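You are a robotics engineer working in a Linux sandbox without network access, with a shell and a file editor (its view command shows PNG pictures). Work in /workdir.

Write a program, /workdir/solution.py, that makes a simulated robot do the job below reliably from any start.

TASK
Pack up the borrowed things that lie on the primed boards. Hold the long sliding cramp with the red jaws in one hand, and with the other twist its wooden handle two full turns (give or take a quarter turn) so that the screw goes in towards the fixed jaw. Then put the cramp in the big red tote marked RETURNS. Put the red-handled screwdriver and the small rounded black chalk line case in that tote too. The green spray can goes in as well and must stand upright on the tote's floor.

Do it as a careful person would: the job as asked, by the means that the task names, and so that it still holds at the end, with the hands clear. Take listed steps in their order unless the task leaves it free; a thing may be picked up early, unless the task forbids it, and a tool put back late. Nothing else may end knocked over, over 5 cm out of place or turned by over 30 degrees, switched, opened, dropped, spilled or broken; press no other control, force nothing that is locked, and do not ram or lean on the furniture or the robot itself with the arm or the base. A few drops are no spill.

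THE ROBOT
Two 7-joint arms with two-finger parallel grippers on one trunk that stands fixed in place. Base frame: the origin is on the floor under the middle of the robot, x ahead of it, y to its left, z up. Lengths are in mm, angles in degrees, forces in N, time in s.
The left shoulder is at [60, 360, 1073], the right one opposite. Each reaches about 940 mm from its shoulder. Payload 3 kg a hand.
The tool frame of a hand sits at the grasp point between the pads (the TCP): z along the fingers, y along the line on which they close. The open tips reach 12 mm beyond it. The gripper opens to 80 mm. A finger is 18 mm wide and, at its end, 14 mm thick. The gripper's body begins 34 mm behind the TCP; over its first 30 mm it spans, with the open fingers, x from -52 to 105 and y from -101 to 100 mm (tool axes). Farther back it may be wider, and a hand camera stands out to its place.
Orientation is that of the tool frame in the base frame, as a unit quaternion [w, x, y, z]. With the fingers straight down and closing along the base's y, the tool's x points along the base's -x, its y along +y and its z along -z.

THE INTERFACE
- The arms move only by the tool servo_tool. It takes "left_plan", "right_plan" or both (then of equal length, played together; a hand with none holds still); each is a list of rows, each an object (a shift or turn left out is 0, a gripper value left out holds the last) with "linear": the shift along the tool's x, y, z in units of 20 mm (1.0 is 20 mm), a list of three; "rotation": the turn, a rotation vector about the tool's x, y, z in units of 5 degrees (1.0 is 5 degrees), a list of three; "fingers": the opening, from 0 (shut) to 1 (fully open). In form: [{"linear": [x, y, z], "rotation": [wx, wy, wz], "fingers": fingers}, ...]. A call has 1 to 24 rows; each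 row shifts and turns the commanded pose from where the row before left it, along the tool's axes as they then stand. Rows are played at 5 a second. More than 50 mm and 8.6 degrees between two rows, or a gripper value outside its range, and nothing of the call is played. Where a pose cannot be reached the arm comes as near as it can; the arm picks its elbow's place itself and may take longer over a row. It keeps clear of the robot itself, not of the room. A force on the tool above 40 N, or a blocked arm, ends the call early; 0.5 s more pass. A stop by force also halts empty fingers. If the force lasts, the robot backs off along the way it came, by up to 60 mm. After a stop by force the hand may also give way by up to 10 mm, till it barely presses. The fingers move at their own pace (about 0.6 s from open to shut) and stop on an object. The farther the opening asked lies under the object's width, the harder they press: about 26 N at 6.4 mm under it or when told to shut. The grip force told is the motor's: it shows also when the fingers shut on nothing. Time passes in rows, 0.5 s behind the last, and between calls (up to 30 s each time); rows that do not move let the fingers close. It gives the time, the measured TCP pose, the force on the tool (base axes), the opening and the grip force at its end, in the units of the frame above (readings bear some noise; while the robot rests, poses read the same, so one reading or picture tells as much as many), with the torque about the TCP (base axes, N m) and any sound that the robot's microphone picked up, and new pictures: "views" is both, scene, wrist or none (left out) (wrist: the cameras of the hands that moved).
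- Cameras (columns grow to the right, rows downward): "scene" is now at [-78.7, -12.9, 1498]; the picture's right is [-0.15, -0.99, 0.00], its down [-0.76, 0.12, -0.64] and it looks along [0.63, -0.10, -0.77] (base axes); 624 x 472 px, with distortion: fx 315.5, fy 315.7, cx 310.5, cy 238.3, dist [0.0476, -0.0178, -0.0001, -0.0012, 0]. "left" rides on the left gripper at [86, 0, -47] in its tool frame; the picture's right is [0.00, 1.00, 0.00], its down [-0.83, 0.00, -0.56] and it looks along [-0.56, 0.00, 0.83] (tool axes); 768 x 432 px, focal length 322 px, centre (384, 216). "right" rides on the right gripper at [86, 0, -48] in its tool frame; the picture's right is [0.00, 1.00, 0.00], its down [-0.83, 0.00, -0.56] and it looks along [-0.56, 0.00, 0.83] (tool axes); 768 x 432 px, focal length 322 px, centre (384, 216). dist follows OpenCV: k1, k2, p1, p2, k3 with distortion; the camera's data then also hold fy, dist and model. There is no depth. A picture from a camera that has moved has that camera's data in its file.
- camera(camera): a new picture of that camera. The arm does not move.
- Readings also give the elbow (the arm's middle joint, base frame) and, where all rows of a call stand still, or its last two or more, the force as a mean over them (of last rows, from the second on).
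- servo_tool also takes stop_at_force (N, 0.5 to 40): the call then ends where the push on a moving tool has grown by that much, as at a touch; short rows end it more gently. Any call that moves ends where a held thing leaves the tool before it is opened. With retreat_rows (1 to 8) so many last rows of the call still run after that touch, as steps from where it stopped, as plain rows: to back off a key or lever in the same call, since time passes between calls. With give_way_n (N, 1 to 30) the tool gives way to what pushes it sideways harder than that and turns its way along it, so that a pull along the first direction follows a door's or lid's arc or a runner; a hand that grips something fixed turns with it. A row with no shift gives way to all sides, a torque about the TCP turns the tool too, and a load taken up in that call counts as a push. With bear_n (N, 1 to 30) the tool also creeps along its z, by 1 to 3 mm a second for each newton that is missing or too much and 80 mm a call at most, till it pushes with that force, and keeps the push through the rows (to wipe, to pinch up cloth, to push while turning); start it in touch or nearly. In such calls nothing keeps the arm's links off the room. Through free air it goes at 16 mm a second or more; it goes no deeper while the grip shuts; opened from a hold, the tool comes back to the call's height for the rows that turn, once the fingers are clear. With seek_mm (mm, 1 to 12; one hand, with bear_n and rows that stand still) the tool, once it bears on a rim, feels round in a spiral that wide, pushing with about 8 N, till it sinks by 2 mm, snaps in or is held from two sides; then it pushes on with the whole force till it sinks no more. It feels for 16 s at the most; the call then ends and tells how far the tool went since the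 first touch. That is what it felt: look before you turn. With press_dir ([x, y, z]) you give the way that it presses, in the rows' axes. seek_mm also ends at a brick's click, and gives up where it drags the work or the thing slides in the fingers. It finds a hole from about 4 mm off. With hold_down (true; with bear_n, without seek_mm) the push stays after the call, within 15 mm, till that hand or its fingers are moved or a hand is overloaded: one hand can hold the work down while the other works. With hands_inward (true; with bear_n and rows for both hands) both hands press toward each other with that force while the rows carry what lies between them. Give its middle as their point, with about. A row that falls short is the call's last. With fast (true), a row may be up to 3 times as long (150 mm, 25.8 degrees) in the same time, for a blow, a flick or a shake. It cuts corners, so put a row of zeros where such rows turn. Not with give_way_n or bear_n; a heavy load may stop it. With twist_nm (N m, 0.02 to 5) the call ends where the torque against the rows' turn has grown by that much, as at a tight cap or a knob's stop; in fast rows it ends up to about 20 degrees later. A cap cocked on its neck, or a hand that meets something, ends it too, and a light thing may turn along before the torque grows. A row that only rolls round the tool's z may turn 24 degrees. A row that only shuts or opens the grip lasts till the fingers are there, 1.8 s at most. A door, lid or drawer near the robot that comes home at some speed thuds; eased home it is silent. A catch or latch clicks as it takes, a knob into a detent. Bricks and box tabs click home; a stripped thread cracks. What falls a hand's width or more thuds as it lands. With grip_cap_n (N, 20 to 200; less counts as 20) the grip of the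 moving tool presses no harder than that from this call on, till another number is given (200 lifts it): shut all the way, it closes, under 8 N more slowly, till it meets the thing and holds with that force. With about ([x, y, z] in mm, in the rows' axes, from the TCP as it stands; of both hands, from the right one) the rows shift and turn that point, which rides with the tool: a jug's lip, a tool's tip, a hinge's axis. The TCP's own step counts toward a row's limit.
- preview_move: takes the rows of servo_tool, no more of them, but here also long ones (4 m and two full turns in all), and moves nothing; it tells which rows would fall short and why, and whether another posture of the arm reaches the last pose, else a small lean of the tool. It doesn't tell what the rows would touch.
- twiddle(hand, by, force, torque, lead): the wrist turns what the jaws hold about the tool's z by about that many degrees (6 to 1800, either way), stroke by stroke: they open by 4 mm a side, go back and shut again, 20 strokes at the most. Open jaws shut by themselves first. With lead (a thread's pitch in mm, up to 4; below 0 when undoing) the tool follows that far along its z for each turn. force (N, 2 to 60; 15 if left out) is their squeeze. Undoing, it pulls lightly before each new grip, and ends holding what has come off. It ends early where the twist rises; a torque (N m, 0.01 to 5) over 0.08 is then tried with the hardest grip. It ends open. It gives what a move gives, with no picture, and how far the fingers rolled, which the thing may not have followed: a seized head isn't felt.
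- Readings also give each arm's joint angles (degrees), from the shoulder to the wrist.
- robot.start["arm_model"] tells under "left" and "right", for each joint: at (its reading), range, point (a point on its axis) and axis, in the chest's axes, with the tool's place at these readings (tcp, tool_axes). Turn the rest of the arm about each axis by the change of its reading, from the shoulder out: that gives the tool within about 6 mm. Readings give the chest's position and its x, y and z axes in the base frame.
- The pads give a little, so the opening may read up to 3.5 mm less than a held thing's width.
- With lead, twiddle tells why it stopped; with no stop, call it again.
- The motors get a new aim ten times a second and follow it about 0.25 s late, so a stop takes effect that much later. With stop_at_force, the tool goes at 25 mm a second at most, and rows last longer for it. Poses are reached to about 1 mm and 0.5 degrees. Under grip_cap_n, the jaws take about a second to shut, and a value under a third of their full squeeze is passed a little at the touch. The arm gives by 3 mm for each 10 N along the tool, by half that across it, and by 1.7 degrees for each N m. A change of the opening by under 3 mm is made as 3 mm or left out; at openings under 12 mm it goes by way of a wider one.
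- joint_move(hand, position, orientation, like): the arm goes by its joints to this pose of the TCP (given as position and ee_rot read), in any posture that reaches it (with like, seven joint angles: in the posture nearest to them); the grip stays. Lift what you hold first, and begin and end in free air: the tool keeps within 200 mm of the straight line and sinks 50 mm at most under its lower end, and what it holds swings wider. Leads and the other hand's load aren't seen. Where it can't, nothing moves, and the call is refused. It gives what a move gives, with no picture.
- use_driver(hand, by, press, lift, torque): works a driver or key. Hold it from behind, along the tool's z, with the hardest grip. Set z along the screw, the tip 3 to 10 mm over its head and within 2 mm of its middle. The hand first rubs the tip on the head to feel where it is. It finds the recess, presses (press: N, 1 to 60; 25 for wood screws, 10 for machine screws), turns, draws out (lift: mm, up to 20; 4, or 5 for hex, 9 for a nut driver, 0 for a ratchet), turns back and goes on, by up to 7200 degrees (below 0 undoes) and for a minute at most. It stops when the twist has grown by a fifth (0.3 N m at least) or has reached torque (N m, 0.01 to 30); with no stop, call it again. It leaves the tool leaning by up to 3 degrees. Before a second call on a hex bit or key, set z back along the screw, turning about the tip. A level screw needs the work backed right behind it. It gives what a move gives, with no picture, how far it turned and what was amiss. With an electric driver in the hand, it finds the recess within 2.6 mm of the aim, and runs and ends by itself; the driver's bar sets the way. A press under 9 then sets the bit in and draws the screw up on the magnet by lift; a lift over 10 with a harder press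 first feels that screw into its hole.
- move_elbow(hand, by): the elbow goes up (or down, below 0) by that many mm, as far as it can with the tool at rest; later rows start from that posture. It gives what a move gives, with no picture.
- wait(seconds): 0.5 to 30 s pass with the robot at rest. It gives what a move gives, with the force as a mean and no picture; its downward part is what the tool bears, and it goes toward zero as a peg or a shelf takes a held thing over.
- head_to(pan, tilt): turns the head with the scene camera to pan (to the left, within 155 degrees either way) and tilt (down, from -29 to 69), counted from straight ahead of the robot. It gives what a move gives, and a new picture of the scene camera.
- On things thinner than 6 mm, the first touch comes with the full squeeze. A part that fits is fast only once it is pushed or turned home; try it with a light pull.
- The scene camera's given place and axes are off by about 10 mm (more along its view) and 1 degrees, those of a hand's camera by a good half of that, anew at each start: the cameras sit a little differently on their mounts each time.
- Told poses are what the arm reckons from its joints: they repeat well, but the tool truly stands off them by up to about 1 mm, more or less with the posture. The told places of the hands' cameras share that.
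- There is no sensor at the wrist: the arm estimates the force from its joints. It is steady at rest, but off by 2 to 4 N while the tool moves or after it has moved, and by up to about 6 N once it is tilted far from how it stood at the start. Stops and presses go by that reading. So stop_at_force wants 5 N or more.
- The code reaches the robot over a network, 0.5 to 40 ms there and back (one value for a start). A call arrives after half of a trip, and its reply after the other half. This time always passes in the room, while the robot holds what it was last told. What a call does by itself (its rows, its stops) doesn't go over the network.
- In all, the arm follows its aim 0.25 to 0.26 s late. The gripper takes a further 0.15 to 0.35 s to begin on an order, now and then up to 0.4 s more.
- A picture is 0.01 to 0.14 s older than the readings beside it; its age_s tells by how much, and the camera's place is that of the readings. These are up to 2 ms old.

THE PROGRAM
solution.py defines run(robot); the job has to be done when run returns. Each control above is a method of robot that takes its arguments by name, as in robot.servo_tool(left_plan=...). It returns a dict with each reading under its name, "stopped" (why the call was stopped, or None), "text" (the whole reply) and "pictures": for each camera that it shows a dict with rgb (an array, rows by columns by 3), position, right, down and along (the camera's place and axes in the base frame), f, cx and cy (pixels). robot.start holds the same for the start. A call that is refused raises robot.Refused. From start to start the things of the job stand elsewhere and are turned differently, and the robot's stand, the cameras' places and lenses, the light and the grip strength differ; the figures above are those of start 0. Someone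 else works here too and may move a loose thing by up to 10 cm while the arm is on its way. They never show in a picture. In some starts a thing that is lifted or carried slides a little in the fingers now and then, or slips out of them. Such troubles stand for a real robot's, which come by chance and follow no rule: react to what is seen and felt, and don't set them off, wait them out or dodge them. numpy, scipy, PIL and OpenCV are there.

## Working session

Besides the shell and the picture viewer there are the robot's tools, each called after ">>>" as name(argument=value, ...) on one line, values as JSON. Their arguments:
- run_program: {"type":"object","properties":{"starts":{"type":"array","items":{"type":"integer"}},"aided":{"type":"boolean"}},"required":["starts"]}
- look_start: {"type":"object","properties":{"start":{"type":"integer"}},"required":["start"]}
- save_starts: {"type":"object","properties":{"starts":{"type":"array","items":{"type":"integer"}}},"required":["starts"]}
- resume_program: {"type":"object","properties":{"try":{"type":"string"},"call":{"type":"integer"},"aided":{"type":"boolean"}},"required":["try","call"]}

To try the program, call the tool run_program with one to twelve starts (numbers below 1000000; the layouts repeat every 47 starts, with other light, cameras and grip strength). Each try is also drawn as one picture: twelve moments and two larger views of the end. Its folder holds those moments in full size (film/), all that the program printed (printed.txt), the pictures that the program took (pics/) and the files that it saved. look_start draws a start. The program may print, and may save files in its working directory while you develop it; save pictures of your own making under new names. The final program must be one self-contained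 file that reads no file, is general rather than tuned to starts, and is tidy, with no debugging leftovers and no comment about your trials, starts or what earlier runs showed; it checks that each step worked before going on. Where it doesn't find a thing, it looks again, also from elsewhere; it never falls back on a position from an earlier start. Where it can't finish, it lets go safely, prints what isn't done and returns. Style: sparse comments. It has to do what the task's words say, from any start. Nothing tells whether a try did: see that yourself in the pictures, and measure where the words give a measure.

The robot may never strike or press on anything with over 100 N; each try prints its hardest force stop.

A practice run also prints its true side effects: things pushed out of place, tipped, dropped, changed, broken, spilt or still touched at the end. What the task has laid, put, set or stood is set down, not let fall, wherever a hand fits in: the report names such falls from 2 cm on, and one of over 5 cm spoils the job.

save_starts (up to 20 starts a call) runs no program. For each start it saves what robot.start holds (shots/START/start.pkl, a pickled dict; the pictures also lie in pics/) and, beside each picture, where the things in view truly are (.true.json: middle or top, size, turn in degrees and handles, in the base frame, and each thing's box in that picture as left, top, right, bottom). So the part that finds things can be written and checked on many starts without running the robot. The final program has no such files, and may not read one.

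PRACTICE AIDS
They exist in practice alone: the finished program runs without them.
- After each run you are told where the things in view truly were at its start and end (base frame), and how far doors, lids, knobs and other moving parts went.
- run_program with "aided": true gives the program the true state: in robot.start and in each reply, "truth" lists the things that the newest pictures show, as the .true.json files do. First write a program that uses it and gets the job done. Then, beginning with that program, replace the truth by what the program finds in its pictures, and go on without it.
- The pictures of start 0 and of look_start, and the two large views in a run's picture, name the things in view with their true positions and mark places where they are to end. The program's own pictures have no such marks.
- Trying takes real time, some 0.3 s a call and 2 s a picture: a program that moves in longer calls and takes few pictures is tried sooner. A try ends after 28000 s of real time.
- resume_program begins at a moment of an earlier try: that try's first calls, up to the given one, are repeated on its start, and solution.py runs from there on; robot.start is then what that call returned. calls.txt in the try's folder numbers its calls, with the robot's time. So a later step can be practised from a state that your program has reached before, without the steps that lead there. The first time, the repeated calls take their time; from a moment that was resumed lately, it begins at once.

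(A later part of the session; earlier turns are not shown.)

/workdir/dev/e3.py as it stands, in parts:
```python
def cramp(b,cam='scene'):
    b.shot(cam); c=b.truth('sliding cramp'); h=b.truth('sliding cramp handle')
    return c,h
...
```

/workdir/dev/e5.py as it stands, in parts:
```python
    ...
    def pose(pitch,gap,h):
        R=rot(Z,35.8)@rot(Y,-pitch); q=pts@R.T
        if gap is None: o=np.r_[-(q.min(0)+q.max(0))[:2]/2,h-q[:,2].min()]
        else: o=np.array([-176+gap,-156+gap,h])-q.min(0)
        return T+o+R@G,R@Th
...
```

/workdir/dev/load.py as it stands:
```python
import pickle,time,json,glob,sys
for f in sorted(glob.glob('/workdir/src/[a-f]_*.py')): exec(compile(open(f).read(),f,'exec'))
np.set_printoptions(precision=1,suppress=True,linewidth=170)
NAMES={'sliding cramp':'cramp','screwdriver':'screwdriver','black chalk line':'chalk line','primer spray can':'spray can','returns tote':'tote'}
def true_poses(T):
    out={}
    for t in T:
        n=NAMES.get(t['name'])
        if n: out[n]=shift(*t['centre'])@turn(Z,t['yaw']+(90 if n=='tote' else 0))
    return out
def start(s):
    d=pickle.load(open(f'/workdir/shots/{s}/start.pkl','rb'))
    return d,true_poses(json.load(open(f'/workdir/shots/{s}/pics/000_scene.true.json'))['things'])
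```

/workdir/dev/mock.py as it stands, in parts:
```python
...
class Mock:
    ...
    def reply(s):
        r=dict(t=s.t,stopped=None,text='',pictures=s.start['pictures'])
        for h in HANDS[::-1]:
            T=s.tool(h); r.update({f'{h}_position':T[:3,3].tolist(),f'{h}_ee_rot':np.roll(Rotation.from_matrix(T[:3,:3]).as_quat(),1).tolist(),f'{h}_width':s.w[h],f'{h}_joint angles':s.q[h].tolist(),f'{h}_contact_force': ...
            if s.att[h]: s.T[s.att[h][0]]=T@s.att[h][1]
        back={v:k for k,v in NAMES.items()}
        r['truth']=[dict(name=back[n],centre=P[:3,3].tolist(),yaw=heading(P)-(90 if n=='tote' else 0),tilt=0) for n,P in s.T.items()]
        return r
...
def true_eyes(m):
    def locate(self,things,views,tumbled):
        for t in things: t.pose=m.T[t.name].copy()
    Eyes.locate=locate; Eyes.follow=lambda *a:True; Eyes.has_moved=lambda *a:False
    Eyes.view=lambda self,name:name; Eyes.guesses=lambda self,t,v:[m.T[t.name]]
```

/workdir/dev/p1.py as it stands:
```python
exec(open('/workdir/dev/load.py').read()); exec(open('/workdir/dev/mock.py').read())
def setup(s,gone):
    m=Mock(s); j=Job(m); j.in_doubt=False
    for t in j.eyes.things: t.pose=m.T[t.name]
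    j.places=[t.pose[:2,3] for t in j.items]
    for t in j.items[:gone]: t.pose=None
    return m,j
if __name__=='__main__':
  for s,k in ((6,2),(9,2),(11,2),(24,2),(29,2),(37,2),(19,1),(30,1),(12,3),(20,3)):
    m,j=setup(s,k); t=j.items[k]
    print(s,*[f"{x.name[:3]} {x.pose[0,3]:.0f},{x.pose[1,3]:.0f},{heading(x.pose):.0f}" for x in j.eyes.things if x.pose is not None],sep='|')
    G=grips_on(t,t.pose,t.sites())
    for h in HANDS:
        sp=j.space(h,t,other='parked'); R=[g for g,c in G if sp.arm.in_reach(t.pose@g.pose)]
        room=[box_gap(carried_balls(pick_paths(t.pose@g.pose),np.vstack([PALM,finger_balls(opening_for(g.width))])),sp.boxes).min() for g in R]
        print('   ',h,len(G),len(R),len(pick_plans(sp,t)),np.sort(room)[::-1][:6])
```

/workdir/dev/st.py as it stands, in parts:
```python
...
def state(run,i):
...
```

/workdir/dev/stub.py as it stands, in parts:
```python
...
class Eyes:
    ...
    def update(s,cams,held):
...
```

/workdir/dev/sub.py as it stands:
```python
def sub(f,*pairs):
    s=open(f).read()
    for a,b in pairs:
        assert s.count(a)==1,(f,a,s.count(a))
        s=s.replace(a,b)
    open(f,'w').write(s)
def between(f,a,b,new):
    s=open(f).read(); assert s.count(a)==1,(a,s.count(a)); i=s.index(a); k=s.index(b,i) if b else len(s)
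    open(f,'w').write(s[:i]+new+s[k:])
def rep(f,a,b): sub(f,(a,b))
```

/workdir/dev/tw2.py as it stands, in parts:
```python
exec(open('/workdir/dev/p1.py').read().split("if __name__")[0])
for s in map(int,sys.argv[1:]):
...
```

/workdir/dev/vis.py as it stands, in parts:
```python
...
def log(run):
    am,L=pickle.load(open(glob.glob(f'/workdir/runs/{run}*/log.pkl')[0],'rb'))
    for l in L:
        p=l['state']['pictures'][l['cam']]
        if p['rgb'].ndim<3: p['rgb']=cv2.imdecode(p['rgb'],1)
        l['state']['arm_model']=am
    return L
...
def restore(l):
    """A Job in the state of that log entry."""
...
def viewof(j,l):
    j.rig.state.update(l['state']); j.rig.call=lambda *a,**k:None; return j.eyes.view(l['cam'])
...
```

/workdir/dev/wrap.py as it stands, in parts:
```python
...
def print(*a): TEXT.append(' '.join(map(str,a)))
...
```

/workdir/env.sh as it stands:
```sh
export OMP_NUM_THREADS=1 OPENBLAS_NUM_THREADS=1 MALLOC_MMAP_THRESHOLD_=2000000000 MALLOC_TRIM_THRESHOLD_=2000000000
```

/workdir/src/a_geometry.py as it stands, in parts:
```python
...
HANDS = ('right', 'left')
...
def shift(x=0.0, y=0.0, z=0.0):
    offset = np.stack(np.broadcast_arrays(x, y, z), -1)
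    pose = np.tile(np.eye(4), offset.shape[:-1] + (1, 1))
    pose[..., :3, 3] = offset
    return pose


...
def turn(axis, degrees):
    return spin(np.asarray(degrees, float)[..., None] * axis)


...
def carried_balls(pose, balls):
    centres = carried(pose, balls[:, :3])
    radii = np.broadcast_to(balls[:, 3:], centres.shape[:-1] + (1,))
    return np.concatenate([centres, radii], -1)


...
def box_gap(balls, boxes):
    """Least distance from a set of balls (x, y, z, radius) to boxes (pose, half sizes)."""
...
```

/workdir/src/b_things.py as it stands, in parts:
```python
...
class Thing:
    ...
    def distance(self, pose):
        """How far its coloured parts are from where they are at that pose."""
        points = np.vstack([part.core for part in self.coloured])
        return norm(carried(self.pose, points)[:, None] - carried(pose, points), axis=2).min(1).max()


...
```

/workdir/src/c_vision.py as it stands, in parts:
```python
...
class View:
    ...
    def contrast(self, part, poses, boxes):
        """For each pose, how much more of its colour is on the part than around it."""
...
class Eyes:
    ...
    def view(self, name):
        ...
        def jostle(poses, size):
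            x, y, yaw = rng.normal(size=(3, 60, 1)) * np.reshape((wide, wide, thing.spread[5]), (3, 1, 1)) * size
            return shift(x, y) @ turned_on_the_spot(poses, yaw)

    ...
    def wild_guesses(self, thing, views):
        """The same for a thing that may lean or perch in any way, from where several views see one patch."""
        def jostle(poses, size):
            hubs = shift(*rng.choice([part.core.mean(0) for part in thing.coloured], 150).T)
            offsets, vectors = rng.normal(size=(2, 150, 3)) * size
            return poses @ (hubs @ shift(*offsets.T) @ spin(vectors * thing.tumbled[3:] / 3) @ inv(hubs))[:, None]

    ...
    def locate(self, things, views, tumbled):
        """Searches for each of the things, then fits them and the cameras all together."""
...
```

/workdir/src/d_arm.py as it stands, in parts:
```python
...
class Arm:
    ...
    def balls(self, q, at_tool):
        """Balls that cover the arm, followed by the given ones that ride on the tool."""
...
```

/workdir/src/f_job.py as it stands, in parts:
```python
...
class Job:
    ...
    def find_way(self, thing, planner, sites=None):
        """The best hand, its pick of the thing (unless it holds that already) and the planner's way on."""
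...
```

>>> run_program(starts=[233,234,235,236,237,238,239,241,242,243,244,245])

```text
start 233: the program did not end by itself; ended at 230 s after 114 calls; force stops 0; side effects: none; picture: runs/040_start233/film.png
truly, at the start (base frame, mm): sliding cramp middle [400.0, 171.0, 821.0], turned -90.0 degrees; sliding cramp handle middle [372.0, 40.0, 826.0], turned to 0.0 degrees (shut 0.0, open 2880.0); returns tote middle [680.0, -210.0, 912.0], turned -90.0 degrees; screwdriver middle [598.0, 233.0, 824.0], turned 143.0 degrees; black chalk line middle [645.0, 95.0, 834.0], turned 166.0 degrees; primer spray can middle [806.0, 238.0, 902.0], turned -10.0 degrees; tote top [680.0, -210.0, 816.0], turned -90.0 degrees
truly, at the end (base frame, mm): sliding cramp middle [661.0, -212.0, 871.0], turned -144.0 degrees; sliding cramp handle middle [546.0, -261.0, 897.0], turned to 733.2 degrees (shut 0.0, open 2880.0); returns tote middle [679.0, -212.0, 912.0], turned -90.0 degrees; screwdriver middle [598.0, 233.0, 824.0], turned 143.0 degrees; black chalk line middle [645.0, 95.0, 834.0], turned 166.0 degrees; primer spray can middle [806.0, 238.0, 902.0], turned -10.0 degrees; tote top [679.0, -212.0, 816.0], turned -90.0 degrees; sliding cramp jaw middle [614.0, -246.0, 883.0], slid to 1.3 (shut 0.0, open 205.0); sliding cramp pad middle [612.0, -213.0, 879.0], slid to 4.1 (shut 0.0, open 16.0); primed board middle [860.0, -200.0, 797.0], turned -90.0 degrees
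truly, parts that move: sliding cramp handle turns from 0 (shut) to 2880 (open) degrees: 0 at the start, 0 to 733.2 on the way, 733.2 at the end; sliding cramp jaw slides from 0 (shut) to 205 (open) mm: -0 at the start, -0 to 1.3 on the way, 1.3 at the end; sliding cramp pad slides from 0 (shut) to 16 (open) mm: 0 at the start, 0 to 4.1 on the way, 4.1 at the end

start 234: the program ran to its end; ended at 437 s after 209 calls; force stops 0; side effects: none; picture: runs/040_start234/film.png
truly, at the start (base frame, mm): sliding cramp middle [400.0, 171.0, 821.0], turned -90.0 degrees; sliding cramp handle middle [372.0, 40.0, 826.0], turned to 0.0 degrees (shut 0.0, open 2880.0); returns tote middle [680.0, -210.0, 912.0], turned -90.0 degrees; screwdriver middle [608.0, 146.0, 824.0], turned -14.0 degrees; black chalk line middle [483.0, 47.0, 834.0], turned 90.0 degrees; primer spray can middle [859.0, 130.0, 902.0], turned 148.0 degrees; tote top [680.0, -210.0, 816.0], turned -90.0 degrees
truly, at the end (base frame, mm): sliding cramp middle [663.0, -212.0, 870.0], turned -144.0 degrees; sliding cramp handle middle [548.0, -261.0, 896.0], turned to 727.9 degrees (shut 0.0, open 2880.0); returns tote middle [681.0, -211.0, 912.0], turned -90.0 degrees; screwdriver middle [750.0, -182.0, 859.0], turned -73.0 degrees; black chalk line middle [571.0, -121.0, 838.0], turned -46.0 degrees; primer spray can middle [669.0, -188.0, 906.0], turned 122.0 degrees
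truly, parts that move: sliding cramp handle turns from 0 (shut) to 2880 (open) degrees: 0 at the start, 0 to 727.9 on the way, 727.9 at the end; sliding cramp jaw slides from 0 (shut) to 205 (open) mm: -0 at the start, -0 to 1.6 on the way, 1.6 at the end; sliding cramp pad slides from 0 (shut) to 16 (open) mm: 0 at the start, 0 to 4 on the way, 4 at the end

start 235: the program ran to its end; ended at 539 s after 264 calls; force stops 0; side effects: none; picture: runs/040_start235/film.png
truly, at the start (base frame, mm): sliding cramp middle [401.0, 233.0, 823.0], turned 172.0 degrees; sliding cramp handle middle [275.0, 278.0, 823.0], turned to 0.0 degrees (shut 0.0, open 2880.0); returns tote middle [680.0, -210.0, 912.0], turned -90.0 degrees; screwdriver middle [665.0, 154.0, 825.0], turned 102.0 degrees; black chalk line middle [839.0, 47.0, 834.0], turned 171.0 degrees; primer spray can middle [786.0, 210.0, 902.0], turned -129.0 degrees; tote top [680.0, -210.0, 816.0], turned -90.0 degrees; sliding cramp pad middle [358.0, 267.0, 823.0], slid to 0.0 (shut 0.0, open 16.0); sliding cramp jaw middle [341.0, 241.0, 823.0], slid to 0.0 (shut 0.0, open 205.0)
truly, at the end (base frame, mm): sliding cramp middle [659.0, -212.0, 870.0], turned -144.0 degrees; sliding cramp handle middle [544.0, -261.0, 896.0], turned to 728.0 degrees (shut 0.0, open 2880.0); returns tote middle [677.0, -212.0, 912.0], turned -90.0 degrees; screwdriver middle [719.0, -283.0, 828.0], turned -161.0 degrees; black chalk line middle [732.0, -134.0, 838.0], turned 115.0 degrees; primer spray can middle [662.0, -158.0, 906.0], turned -169.0 degrees; tote top [677.0, -212.0, 816.0], turned -90.0 degrees
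truly, parts that move: sliding cramp handle turns from 0 (shut) to 2880 (open) degrees: 0 at the start, 0 to 728 on the way, 728 at the end; sliding cramp pad slides from 0 (shut) to 16 (open) mm: 0 at the start, 0 to 4 on the way, 4 at the end; sliding cramp jaw slides from 0 (shut) to 205 (open) mm: 0 at the start, 0 to 1.7 on the way, 1.7 at the end

start 236: the program ran to its end; ended at 491 s after 235 calls; force stops 0; side effects: none; picture: runs/040_start236/film.png
truly, at the start (base frame, mm): sliding cramp middle [400.0, 121.0, 821.0], turned -90.0 degrees; sliding cramp handle middle [372.0, -10.0, 826.0], turned to 0.0 degrees (shut 0.0, open 2880.0); returns tote middle [680.0, -260.0, 912.0], turned -90.0 degrees; screwdriver middle [645.0, 48.0, 824.0], turned -175.0 degrees; black chalk line middle [806.0, 158.0, 834.0], turned 17.0 degrees; primer spray can middle [886.0, 6.0, 902.0], turned -161.0 degrees; tote top [680.0, -260.0, 816.0], turned -90.0 degrees
truly, at the end (base frame, mm): sliding cramp middle [660.0, -261.0, 870.0], turned -145.0 degrees; sliding cramp handle middle [544.0, -310.0, 896.0], turned to 720.1 degrees (shut 0.0, open 2880.0); returns tote middle [677.0, -261.0, 912.0], turned -90.0 degrees; screwdriver middle [715.0, -328.0, 828.0], turned -156.0 degrees; black chalk line middle [703.0, -174.0, 838.0], turned -67.0 degrees; primer spray can middle [724.0, -373.0, 906.0], turned 119.0 degrees; tote top [677.0, -261.0, 816.0], turned -90.0 degrees
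truly, parts that move: sliding cramp handle turns from 0 (shut) to 2880 (open) degrees: 0 at the start, 0 to 720.1 on the way, 720.1 at the end; sliding cramp jaw slides from 0 (shut) to 205 (open) mm: -0 at the start, -0 to 1.4 on the way, 1.4 at the end; sliding cramp pad slides from 0 (shut) to 16 (open) mm: 0 at the start, 0 to 4 on the way, 4 at the end

start 237: the program ran to its end; ended at 505 s after 241 calls; force stops 0; side effects: none; picture: runs/040_start237/film.png
truly, at the start (base frame, mm): sliding cramp middle [417.0, 103.0, 823.0], turned -175.0 degrees; sliding cramp handle middle [284.0, 120.0, 823.0], turned to 0.0 degrees (shut 0.0, open 2880.0); returns tote middle [680.0, -210.0, 912.0], turned -90.0 degrees; screwdriver middle [649.0, 271.0, 825.0], turned -168.0 degrees; black chalk line middle [814.0, 83.0, 834.0], turned 33.0 degrees; primer spray can middle [814.0, 298.0, 902.0], turned -175.0 degrees; tote top [680.0, -210.0, 816.0], turned -90.0 degrees
truly, at the end (base frame, mm): sliding cramp middle [660.0, -212.0, 870.0], turned -144.0 degrees; sliding cramp handle middle [545.0, -260.0, 896.0], turned to 696.6 degrees (shut 0.0, open 2880.0); returns tote middle [678.0, -211.0, 912.0], turned -90.0 degrees; screwdriver middle [717.0, -278.0, 828.0], turned -153.0 degrees; black chalk line middle [726.0, -119.0, 838.0], turned 121.0 degrees; primer spray can middle [669.0, -161.0, 906.0], turned 73.0 degrees; tote top [678.0, -211.0, 816.0], turned -90.0 degrees
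truly, parts that move: sliding cramp handle turns from 0 (shut) to 2880 (open) degrees: 0 at the start, 0 to 696.6 on the way, 696.6 at the end; sliding cramp pad slides from 0 (shut) to 16 (open) mm: 0 at the start, 0 to 3.9 on the way, 3.9 at the end; sliding cramp jaw slides from 0 (shut) to 205 (open) mm: 0 at the start, 0 to 1.7 on the way, 1.7 at the end

start 238: the program ran to its end; ended at 511 s after 236 calls; force stops 0; side effects: none; picture: runs/040_start238/film.png
truly, at the start (base frame, mm): sliding cramp middle [390.0, 73.0, 823.0], turned -172.0 degrees; sliding cramp handle middle [257.0, 82.0, 823.0], turned to 0.0 degrees (shut 0.0, open 2880.0); returns tote middle [680.0, -210.0, 912.0], turned -90.0 degrees; screwdriver middle [755.0, 202.0, 825.0], turned 5.0 degrees; black chalk line middle [559.0, 216.0, 834.0], turned -172.0 degrees; primer spray can middle [714.0, 293.0, 902.0], turned -90.0 degrees; tote top [680.0, -210.0, 816.0], turned -90.0 degrees
truly, at the end (base frame, mm): sliding cramp middle [662.0, -211.0, 870.0], turned -144.0 degrees; sliding cramp handle middle [546.0, -260.0, 896.0], turned to 723.9 degrees (shut 0.0, open 2880.0); returns tote middle [679.0, -211.0, 912.0], turned -90.0 degrees; screwdriver middle [718.0, -277.0, 828.0], turned -153.0 degrees; black chalk line middle [733.0, -131.0, 838.0], turned 112.0 degrees; primer spray can middle [673.0, -167.0, 906.0], turned -124.0 degrees; tote top [679.0, -211.0, 816.0], turned -90.0 degrees
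truly, parts that move: sliding cramp handle turns from 0 (shut) to 2880 (open) degrees: 0 at the start, 0 to 723.9 on the way, 723.9 at the end; sliding cramp jaw slides from 0 (shut) to 205 (open) mm: 0 at the start, 0 to 1.5 on the way, 1.5 at the end; sliding cramp pad slides from 0 (shut) to 16 (open) mm: 0 at the start, 0 to 4 on the way, 4 at the end

start 239: the program ran to its end; ended at 510 s after 253 calls; force stops 0; side effects: none; picture: runs/040_start239/film.png
truly, at the start (base frame, mm): sliding cramp middle [400.0, 121.0, 821.0], turned -90.0 degrees; sliding cramp handle middle [372.0, -10.0, 826.0], turned to 0.0 degrees (shut 0.0, open 2880.0); returns tote middle [680.0, -260.0, 912.0], turned -90.0 degrees; screwdriver middle [551.0, 190.0, 824.0], turned -45.0 degrees; black chalk line middle [780.0, 172.0, 834.0], turned 118.0 degrees; primer spray can middle [936.0, 106.0, 902.0], turned 178.0 degrees; tote top [680.0, -260.0, 816.0], turned -90.0 degrees
truly, at the end (base frame, mm): sliding cramp middle [660.0, -261.0, 870.0], turned -144.0 degrees; sliding cramp handle middle [545.0, -310.0, 896.0], turned to 732.5 degrees (shut 0.0, open 2880.0); returns tote middle [678.0, -261.0, 912.0], turned -90.0 degrees; screwdriver middle [719.0, -327.0, 828.0], turned -154.0 degrees; black chalk line middle [717.0, -177.0, 838.0], turned 112.0 degrees; primer spray can middle [670.0, -241.0, 906.0], turned 143.0 degrees; tote top [678.0, -261.0, 816.0], turned -90.0 degrees
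truly, parts that move: sliding cramp handle turns from 0 (shut) to 2880 (open) degrees: 0 at the start, 0 to 732.5 on the way, 732.5 at the end; sliding cramp jaw slides from 0 (shut) to 205 (open) mm: -0 at the start, -0 to 1.7 on the way, 1.7 at the end; sliding cramp pad slides from 0 (shut) to 16 (open) mm: 0 at the start, 0 to 4.1 on the way, 4.1 at the end

start 241: the program ran to its end; ended at 643 s after 296 calls; force stops 0; side effects: none; picture: runs/040_start241/film.png
truly, at the start (base frame, mm): sliding cramp middle [353.0, 174.0, 823.0], turned 56.0 degrees; sliding cramp handle middle [449.0, 266.0, 823.0], turned to 0.0 degrees (shut 0.0, open 2880.0); returns tote middle [680.0, -210.0, 912.0], turned -90.0 degrees; screwdriver middle [561.0, 166.0, 825.0], turned -96.0 degrees; black chalk line middle [840.0, 136.0, 834.0], turned 164.0 degrees; primer spray can middle [702.0, 199.0, 902.0], turned 50.0 degrees; tote top [680.0, -210.0, 816.0], turned -90.0 degrees
truly, at the end (base frame, mm): sliding cramp middle [664.0, -215.0, 870.0], turned -145.0 degrees; sliding cramp handle middle [548.0, -263.0, 896.0], turned to 728.9 degrees (shut 0.0, open 2880.0); returns tote middle [682.0, -215.0, 912.0], turned -90.0 degrees; screwdriver middle [710.0, -282.0, 828.0], turned -149.0 degrees; black chalk line middle [725.0, -129.0, 836.0], turned -51.0 degrees; primer spray can middle [640.0, -140.0, 906.0], turned 98.0 degrees; tote top [682.0, -215.0, 816.0], turned -90.0 degrees
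truly, parts that move: sliding cramp handle turns from 0 (shut) to 2880 (open) degrees: 0 at the start, 0 to 728.9 on the way, 728.9 at the end; sliding cramp pad slides from 0 (shut) to 16 (open) mm: 0 at the start, 0 to 4 on the way, 4 at the end; sliding cramp jaw slides from 0 (shut) to 205 (open) mm: 0 at the start, 0 to 1.6 on the way, 1.6 at the end
Setback: the chalk line slipped out of the fingers.
Setback: the chalk line slipped out of the fingers.

start 242: the program ran to its end; ended at 612 s after 310 calls; force stops 0; side effects: none; picture: runs/040_start242/film.png
truly, at the start (base frame, mm): sliding cramp middle [400.0, 171.0, 821.0], turned -90.0 degrees; sliding cramp handle middle [372.0, 40.0, 826.0], turned to 0.0 degrees (shut 0.0, open 2880.0); returns tote middle [680.0, -210.0, 912.0], turned -90.0 degrees; screwdriver middle [539.0, 147.0, 824.0], turned 78.0 degrees; black chalk line middle [814.0, 251.0, 834.0], turned 98.0 degrees; primer spray can middle [925.0, 89.0, 902.0], turned -67.0 degrees; tote top [680.0, -210.0, 816.0], turned -90.0 degrees
truly, at the end (base frame, mm): sliding cramp middle [660.0, -212.0, 870.0], turned -144.0 degrees; sliding cramp handle middle [545.0, -260.0, 896.0], turned to 720.5 degrees (shut 0.0, open 2880.0); returns tote middle [678.0, -211.0, 912.0], turned -90.0 degrees; screwdriver middle [729.0, -203.0, 866.0], turned 130.0 degrees; black chalk line middle [701.0, -288.0, 838.0], turned -70.0 degrees; primer spray can middle [662.0, -181.0, 906.0], turned -67.0 degrees
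truly, parts that move: sliding cramp handle turns from 0 (shut) to 2880 (open) degrees: 0 at the start, 0 to 720.5 on the way, 720.5 at the end; sliding cramp jaw slides from 0 (shut) to 205 (open) mm: -0 at the start, -0 to 1.4 on the way, 1.4 at the end; sliding cramp pad slides from 0 (shut) to 16 (open) mm: 0 at the start, 0 to 4 on the way, 4 at the end
Setback: the chalk line slipped out of the fingers.
Setback: the chalk line met something on its way down.

start 243: the program ran to its end; ended at 563 s after 265 calls; force stops 0; side effects: none; picture: runs/040_start243/film.png
truly, at the start (base frame, mm): sliding cramp middle [400.0, 171.0, 821.0], turned -90.0 degrees; sliding cramp handle middle [372.0, 40.0, 826.0], turned to 0.0 degrees (shut 0.0, open 2880.0); returns tote middle [680.0, -210.0, 912.0], turned -90.0 degrees; screwdriver middle [721.0, 220.0, 824.0], turned -96.0 degrees; black chalk line middle [640.0, 244.0, 834.0], turned 52.0 degrees; primer spray can middle [752.0, 42.0, 902.0], turned 155.0 degrees; tote top [680.0, -210.0, 816.0], turned -90.0 degrees
truly, at the end (base frame, mm): sliding cramp middle [667.0, -207.0, 870.0], turned -144.0 degrees; sliding cramp handle middle [551.0, -256.0, 896.0], turned to 731.3 degrees (shut 0.0, open 2880.0); returns tote middle [684.0, -207.0, 912.0], turned -90.0 degrees; screwdriver middle [730.0, -270.0, 828.0], turned -144.0 degrees; black chalk line middle [737.0, -119.0, 838.0], turned 113.0 degrees; primer spray can middle [661.0, -143.0, 906.0], turned 121.0 degrees
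truly, parts that move: sliding cramp handle turns from 0 (shut) to 2880 (open) degrees: 0 at the start, 0 to 731.4 on the way, 731.3 at the end; sliding cramp jaw slides from 0 (shut) to 205 (open) mm: -0 at the start, -0 to 1.7 on the way, 1.7 at the end; sliding cramp pad slides from 0 (shut) to 16 (open) mm: 0 at the start, 0 to 4.1 on the way, 4.1 at the end
Setback: the chalk line is not where it was expected.

start 244: the program did not end by itself; ended at 236 s after 114 calls; force stops 0; side effects: none; picture: runs/040_start244/film.png
truly, at the start (base frame, mm): sliding cramp middle [400.0, 171.0, 821.0], turned -90.0 degrees; sliding cramp handle middle [372.0, 40.0, 826.0], turned to 0.0 degrees (shut 0.0, open 2880.0); returns tote middle [680.0, -210.0, 912.0], turned -90.0 degrees; screwdriver middle [659.0, 239.0, 824.0], turned 67.0 degrees; black chalk line middle [833.0, 66.0, 834.0], turned -154.0 degrees; primer spray can middle [758.0, 207.0, 902.0], turned 79.0 degrees; tote top [680.0, -210.0, 816.0], turned -90.0 degrees
truly, at the end (base frame, mm): sliding cramp middle [659.0, -209.0, 871.0], turned -144.0 degrees; sliding cramp handle middle [544.0, -258.0, 897.0], turned to 724.5 degrees (shut 0.0, open 2880.0); returns tote middle [677.0, -209.0, 912.0], turned -90.0 degrees; screwdriver middle [659.0, 239.0, 824.0], turned 67.0 degrees; black chalk line middle [833.0, 66.0, 834.0], turned -154.0 degrees; primer spray can middle [758.0, 207.0, 902.0], turned 79.0 degrees; tote top [677.0, -209.0, 816.0], turned -90.0 degrees; sliding cramp jaw middle [612.0, -243.0, 883.0], slid to 1.7 (shut 0.0, open 205.0); sliding cramp pad middle [610.0, -210.0, 879.0], slid to 4.0 (shut 0.0, open 16.0); primed board middle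 [860.0, -200.0, 797.0], turned -90.0 degrees
truly, parts that move: sliding cramp handle turns from 0 (shut) to 2880 (open) degrees: 0 at the start, 0 to 724.5 on the way, 724.5 at the end; sliding cramp jaw slides from 0 (shut) to 205 (open) mm: -0 at the start, -0 to 1.7 on the way, 1.7 at the end; sliding cramp pad slides from 0 (shut) to 16 (open) mm: 0 at the start, 0 to 4 on the way, 4 at the end

start 245: the program ran to its end; ended at 557 s after 260 calls; force stops 0; side effects: none; picture: runs/040_start245/film.png
truly, at the start (base frame, mm): sliding cramp middle [400.0, 71.0, 821.0], turned -90.0 degrees; sliding cramp handle middle [372.0, -59.0, 826.0], turned to 0.0 degrees (shut 0.0, open 2880.0); returns tote middle [680.0, -310.0, 912.0], turned -90.0 degrees; screwdriver middle [760.0, 120.0, 824.0], turned -84.0 degrees; black chalk line middle [493.0, 8.0, 834.0], turned 77.0 degrees; primer spray can middle [670.0, 141.0, 902.0], turned -158.0 degrees; tote top [680.0, -310.0, 816.0], turned -90.0 degrees
truly, at the end (base frame, mm): sliding cramp middle [671.0, -318.0, 870.0], turned -145.0 degrees; sliding cramp handle middle [555.0, -367.0, 896.0], turned to 717.2 degrees (shut 0.0, open 2880.0); returns tote middle [688.0, -318.0, 912.0], turned -90.0 degrees; screwdriver middle [731.0, -375.0, 828.0], turned -151.0 degrees; black chalk line middle [739.0, -228.0, 838.0], turned 110.0 degrees; primer spray can middle [667.0, -244.0, 906.0], turned 172.0 degrees; tote top [688.0, -318.0, 816.0], turned -90.0 degrees
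truly, parts that move: sliding cramp handle turns from 0 (shut) to 2880 (open) degrees: 0 at the start, 0 to 717.2 on the way, 717.2 at the end; sliding cramp jaw slides from 0 (shut) to 205 (open) mm: -0 at the start, -0 to 1.5 on the way, 1.5 at the end; sliding cramp pad slides from 0 (shut) to 16 (open) mm: 0 at the start, 0 to 4 on the way, 4 at the end
Setback: the spray can slipped out of the fingers.
```

```bash
cd /workdir; for s in 233 244; do echo "-- $s"; cat runs/040_start$s/printed.txt | tail -5; tail -3 runs/040_start$s/calls.txt; ls -la --time-style=full-iso runs/040_start$s | cut -c30-; done; free -m; cat /sys/fs/cgroup/memory.max /sys/fs/cgroup/memory.peak /sys/fs/cgroup/memory.events 2>/dev/null; ulimit -a | grep -i 'mem\|cpu'; dmesg 2>/dev/null | tail -5; ps aux --sort=-rss | head -5 | cut -c1-160; df -h /workdir /tmp | cat
```

```text
-- 233
112 228.4 s servo_tool
113 230.2 s servo_tool
114 230.2 s camera

 4096 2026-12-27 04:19:51.844290169 +0000 .
 4096 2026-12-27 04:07:42.968290169 +0000 ..
 2366 1970-01-01 00:00:00.000000000 +0000 calls.txt
 4096 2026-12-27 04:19:50.548290169 +0000 film
18733 1970-01-01 00:00:00.000000000 +0000 film.png
 4096 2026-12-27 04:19:06.583785839 +0000 pics
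    0 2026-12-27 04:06:41.524290169 +0000 printed.txt
96169 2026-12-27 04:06:40.822160092 +0000 solution.py
-- 244
112 234.5 s servo_tool
113 236.3 s servo_tool
114 236.3 s camera

 4096 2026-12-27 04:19:49.968290169 +0000 .
 4096 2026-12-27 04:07:42.968290169 +0000 ..
 2368 1970-01-01 00:00:00.000000000 +0000 calls.txt
 4096 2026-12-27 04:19:48.820290169 +0000 film
37617 1970-01-01 00:00:00.000000000 +0000 film.png
 4096 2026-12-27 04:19:05.215654569 +0000 pics
    0 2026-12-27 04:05:41.292380462 +0000 printed.txt
96169 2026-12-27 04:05:40.622606181 +0000 solution.py
               total        used        free      shared  buff/cache   available
Mem:            3984         356        3591          13         269        3627
Swap:              0           0           0
max locked memory           (kbytes, -l) 8192
max memory size             (kbytes, -m) unlimited
cpu time                   (seconds, -t) unlimited
virtual memory              (kbytes, -v) unlimited
USER       PID %CPU %MEM    VSZ   RSS TTY      STAT START   TIME COMMAND
root         1  0.3  0.3  64496 12840 ?        S<Ll Dec26   4:28 /process_api --firecracker-init --addr 0.0.0.0:2024 --max-ws-buffer-size 32768 --block-local-co
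agent    13776  0.0  0.1   7112  4216 ?        R    04:38   0:00 ps aux --sort=-rss
agent    13778  0.0  0.0   7696  3356 ?        S    04:38   0:00 cut -c1-160
Filesystem      Size  Used Avail Use% Mounted on
/dev/vda        252G   11G   71G  13% /
/dev/vda        252G   11G   71G  13% /
```

```bash
cd /workdir && . ./env.sh && cat > dev/mem.py <<'E'
exec(open('/workdir/dev/p1.py').read().split("if __name__")[0])
import resource,tracemalloc
for s in map(int,sys.argv[1:]):
    m,j=setup(s,0); true_eyes(m)
    j.cramp.pose=j.tote.pose@turn(Z,180)@shift(18,1,-42)@turn(Z,36)@turn(Y,-12.5); j.packed=[j.cramp]
    for h in HANDS: m.q[h]=j.rig.arms[h].parked
    j.rig.state.update(m.reply())
    for t in j.items[1:]:
        for P in (j.plan_to_tote,j.plan_to_board):
            tracemalloc.start(); t0=time.time(); w=j.find_way(t,P); pk=tracemalloc.get_traced_memory()[1]/1e6; tracemalloc.stop()
            print(s,t.name,len(t.balls),P.__name__,bool(w),f'{time.time()-t0:.1f}s peak {pk:.0f} MB')
print(resource.getrusage(resource.RUSAGE_SELF).ru_maxrss/1e3)
E
python dev/mem.py 45 9
```

```text
45 screwdriver 21 plan_to_tote True 18.6s peak 805 MB
45 screwdriver 21 plan_to_board True 12.7s peak 340 MB
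45 chalk line 3 plan_to_tote True 7.9s peak 344 MB
45 chalk line 3 plan_to_board True 10.3s peak 332 MB
45 spray can 5 plan_to_tote True 5.8s peak 257 MB
45 spray can 5 plan_to_board True 5.3s peak 263 MB
9 screwdriver 21 plan_to_tote True 10.3s peak 684 MB
9 screwdriver 21 plan_to_board True 12.1s peak 318 MB
9 chalk line 3 plan_to_tote False 0.5s peak 11 MB
9 chalk line 3 plan_to_board False 0.7s peak 11 MB
9 spray can 5 plan_to_tote True 9.0s peak 282 MB
9 spray can 5 plan_to_board True 10.7s peak 287 MB
879.7
```

```bash
cd /workdir && . ./env.sh && cat dev/lg.py | head -30; cat > dev/mem2.py <<'E'
exec(open('/workdir/dev/vis.py').read())
import resource,tracemalloc
def peak(n,f):
    tracemalloc.start(); t0=time.time(); f(); pk=tracemalloc.get_traced_memory()[1]/1e6; tracemalloc.stop(); print(n,f'{time.time()-t0:.1f}s peak {pk:.0f} MB',flush=True)
for run in sys.argv[1:]:
    L=log(run); j,N=restore(L[7]); V=[]
    peak('views',lambda:V.extend(viewof(j,l) for l in L[:8])); print(sum(a.nbytes for a in [V[1].rgb,*V[1].shades.values()])/1e6,'MB a view')
    things=list(N.values())
    peak('locate',lambda:j.eyes.locate(things,V,False))
    peak('locate tumbled',lambda:j.eyes.locate(things,V,True))
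    peak('wild',lambda:j.eyes.wild_guesses(j.cramp,V))
    peak('locate 24',lambda:j.eyes.locate(things,V*3,True))
print(resource.getrusage(resource.RUSAGE_SELF).ru_maxrss/1e3)
E
cat > dev/mem3.py <<'E'
import resource,sys
exec(open('/workdir/dev/m2.py').read()); print('maxrss',resource.getrusage(resource.RUSAGE_SELF).ru_maxrss/1e3)
E
(python dev/mem2.py 036_start223 > /tmp/a.txt 2>&1 & python dev/mem3.py 12 > /tmp/b.txt 2>&1; wait); cat /tmp/a.txt /tmp/b.txt
```

```text
exec(open('/workdir/dev/load.py').read())
def getlog(run):
    am,L=pickle.load(open(glob.glob(f'/workdir/runs/{run}*/log.pkl')[0],'rb')); return am,L
def sheet(ims,name,cols=3,k=1):
    ims=[cv2.resize(i,None,fx=k,fy=k,interpolation=cv2.INTER_AREA if k<1 else cv2.INTER_CUBIC) for i in ims]
    H=max(i.shape[0] for i in ims); W=max(i.shape[1] for i in ims); rows=-(-len(ims)//cols)
    o=np.zeros((rows*H,cols*W,3),np.uint8)
    for n,i in enumerate(ims): o[n//cols*H:n//cols*H+i.shape[0],n%cols*W:n%cols*W+i.shape[1]]=i
    cv2.imwrite(f'/workdir/pics/{name}.png',o[...,::-1])
views 0.5s peak 115 MB
13.27104 MB a view
locate 17.9s peak 200 MB
locate tumbled 29.0s peak 193 MB
wild 3.7s peak 61 MB
locate 24 83.4s peak 195 MB
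493.08
12 RAKE L:cra35 (7:444+0) L:cra20 L:cra0 (3:42+0) L:cra0 L:cra15 R:cra0 R:scr0 (7:50+467) L:cha15 (4:245+0) R:cha15 (7:71+287) L:spr20 (8:178+346)  116s Setback: the fingers did not get hold of the cramp. 
maxrss 224.176
```

```bash
cd /workdir && . ./env.sh && python - <<'E'
exec(open('dev/sub.py').read())
between('src/c_vision.py','''        boxes = self.boxes(thing)
        for size in (0, *sizes):''','''            poses, least = [], max(0.1''','''        def rate(batch):
            shown = sum(view.contrast(part, batch, boxes) for view in views for part in thing.coloured + thing.labels)
            return shown * (box_gap(carried_balls(batch, thing.balls), boxes) >= -0.7 * thing.balls[:, 3].min())

        boxes = self.boxes(thing)
        for size in (0, *sizes):
            if not poses:
                break
            tries = np.concatenate([poses, *jostle(np.array(poses), size)]) if size else np.array(poses)
            merit = np.concatenate([rate(batch) for batch in np.array_split(tries, 1 + len(tries) // 1500)])
''')
E
sed -n '/def sift/,/def guesses/p' src/c_vision.py
cat > dev/mem2.py <<'E'
exec(open('/workdir/dev/vis.py').read())
import resource,tracemalloc
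def peak(n,f):
    tracemalloc.start(); t0=time.time(); f(); pk=tracemalloc.get_traced_memory()[1]/1e6; tracemalloc.stop(); print(n,f'{time.time()-t0:.1f}s peak {pk:.0f} MB',flush=True)
for run in sys.argv[1:]:
    L=log(run); j,N=restore(L[9]); V=[viewof(j,l) for l in L[:8]]
    things=list(N.values()); was=[t.pose for t in things]
    for t in things: t.pose=None
    peak('locate',lambda:j.eyes.locate(things,V,False)); print([None if t.pose is None else round(t.distance(w),1) for t,w in zip(things,was)])
print(resource.getrusage(resource.RUSAGE_SELF).ru_maxrss/1e3)
E
(python dev/mem2.py 036_start223 036_start224 > /tmp/a.txt 2>&1 & python dev/mem2.py 036_start226 036_start232 > /tmp/b.txt 2>&1; wait); cat /tmp/a.txt /tmp/b.txt | sed 's/np.float64//g'
```

```text
    def sift(self, thing, views, poses, jostle, sizes):
        """The few poses at which the thing's colours show best, after jostling them by ever less."""
        def rate(batch):
            shown = sum(view.contrast(part, batch, boxes) for view in views for part in thing.coloured + thing.labels)
            return shown * (box_gap(carried_balls(batch, thing.balls), boxes) >= -0.7 * thing.balls[:, 3].min())

        boxes = self.boxes(thing)
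        for size in (0, *sizes):
            if not poses:
                break
            tries = np.concatenate([poses, *jostle(np.array(poses), size)]) if size else np.array(poses)
            merit = np.concatenate([rate(batch) for batch in np.array_split(tries, 1 + len(tries) // 1500)])
            poses, least = [], max(0.1, 0.4 * merit.max())
            while len(poses) < (4 if size == sizes[-1] else 8) and merit.max() > least:
                pose = tries[merit.argmax()]
                poses.append(pose)
                merit[(norm(tries[:, :3, 3] - pose[:3, 3], axis=1) < 25) & (tries[:, :3, 0] @ pose[:3, 0] > 0.9)] = 0
        return poses

    def guesses(self, thing, views, stances=1):
locate 24.6s peak 21 MB
[(0.2), (0.1), (0.0), (0.0), (3.3)]
locate 23.6s peak 20 MB
[(0.0), (0.0), (0.0), (0.0), (3.4)]
368.636
locate 22.8s peak 20 MB
[(0.1), (0.2), (0.1), (0.0), (1.0)]
locate 22.9s peak 20 MB
[(0.1), (0.1), (0.0), (0.0), (2.8)]
367.844
```

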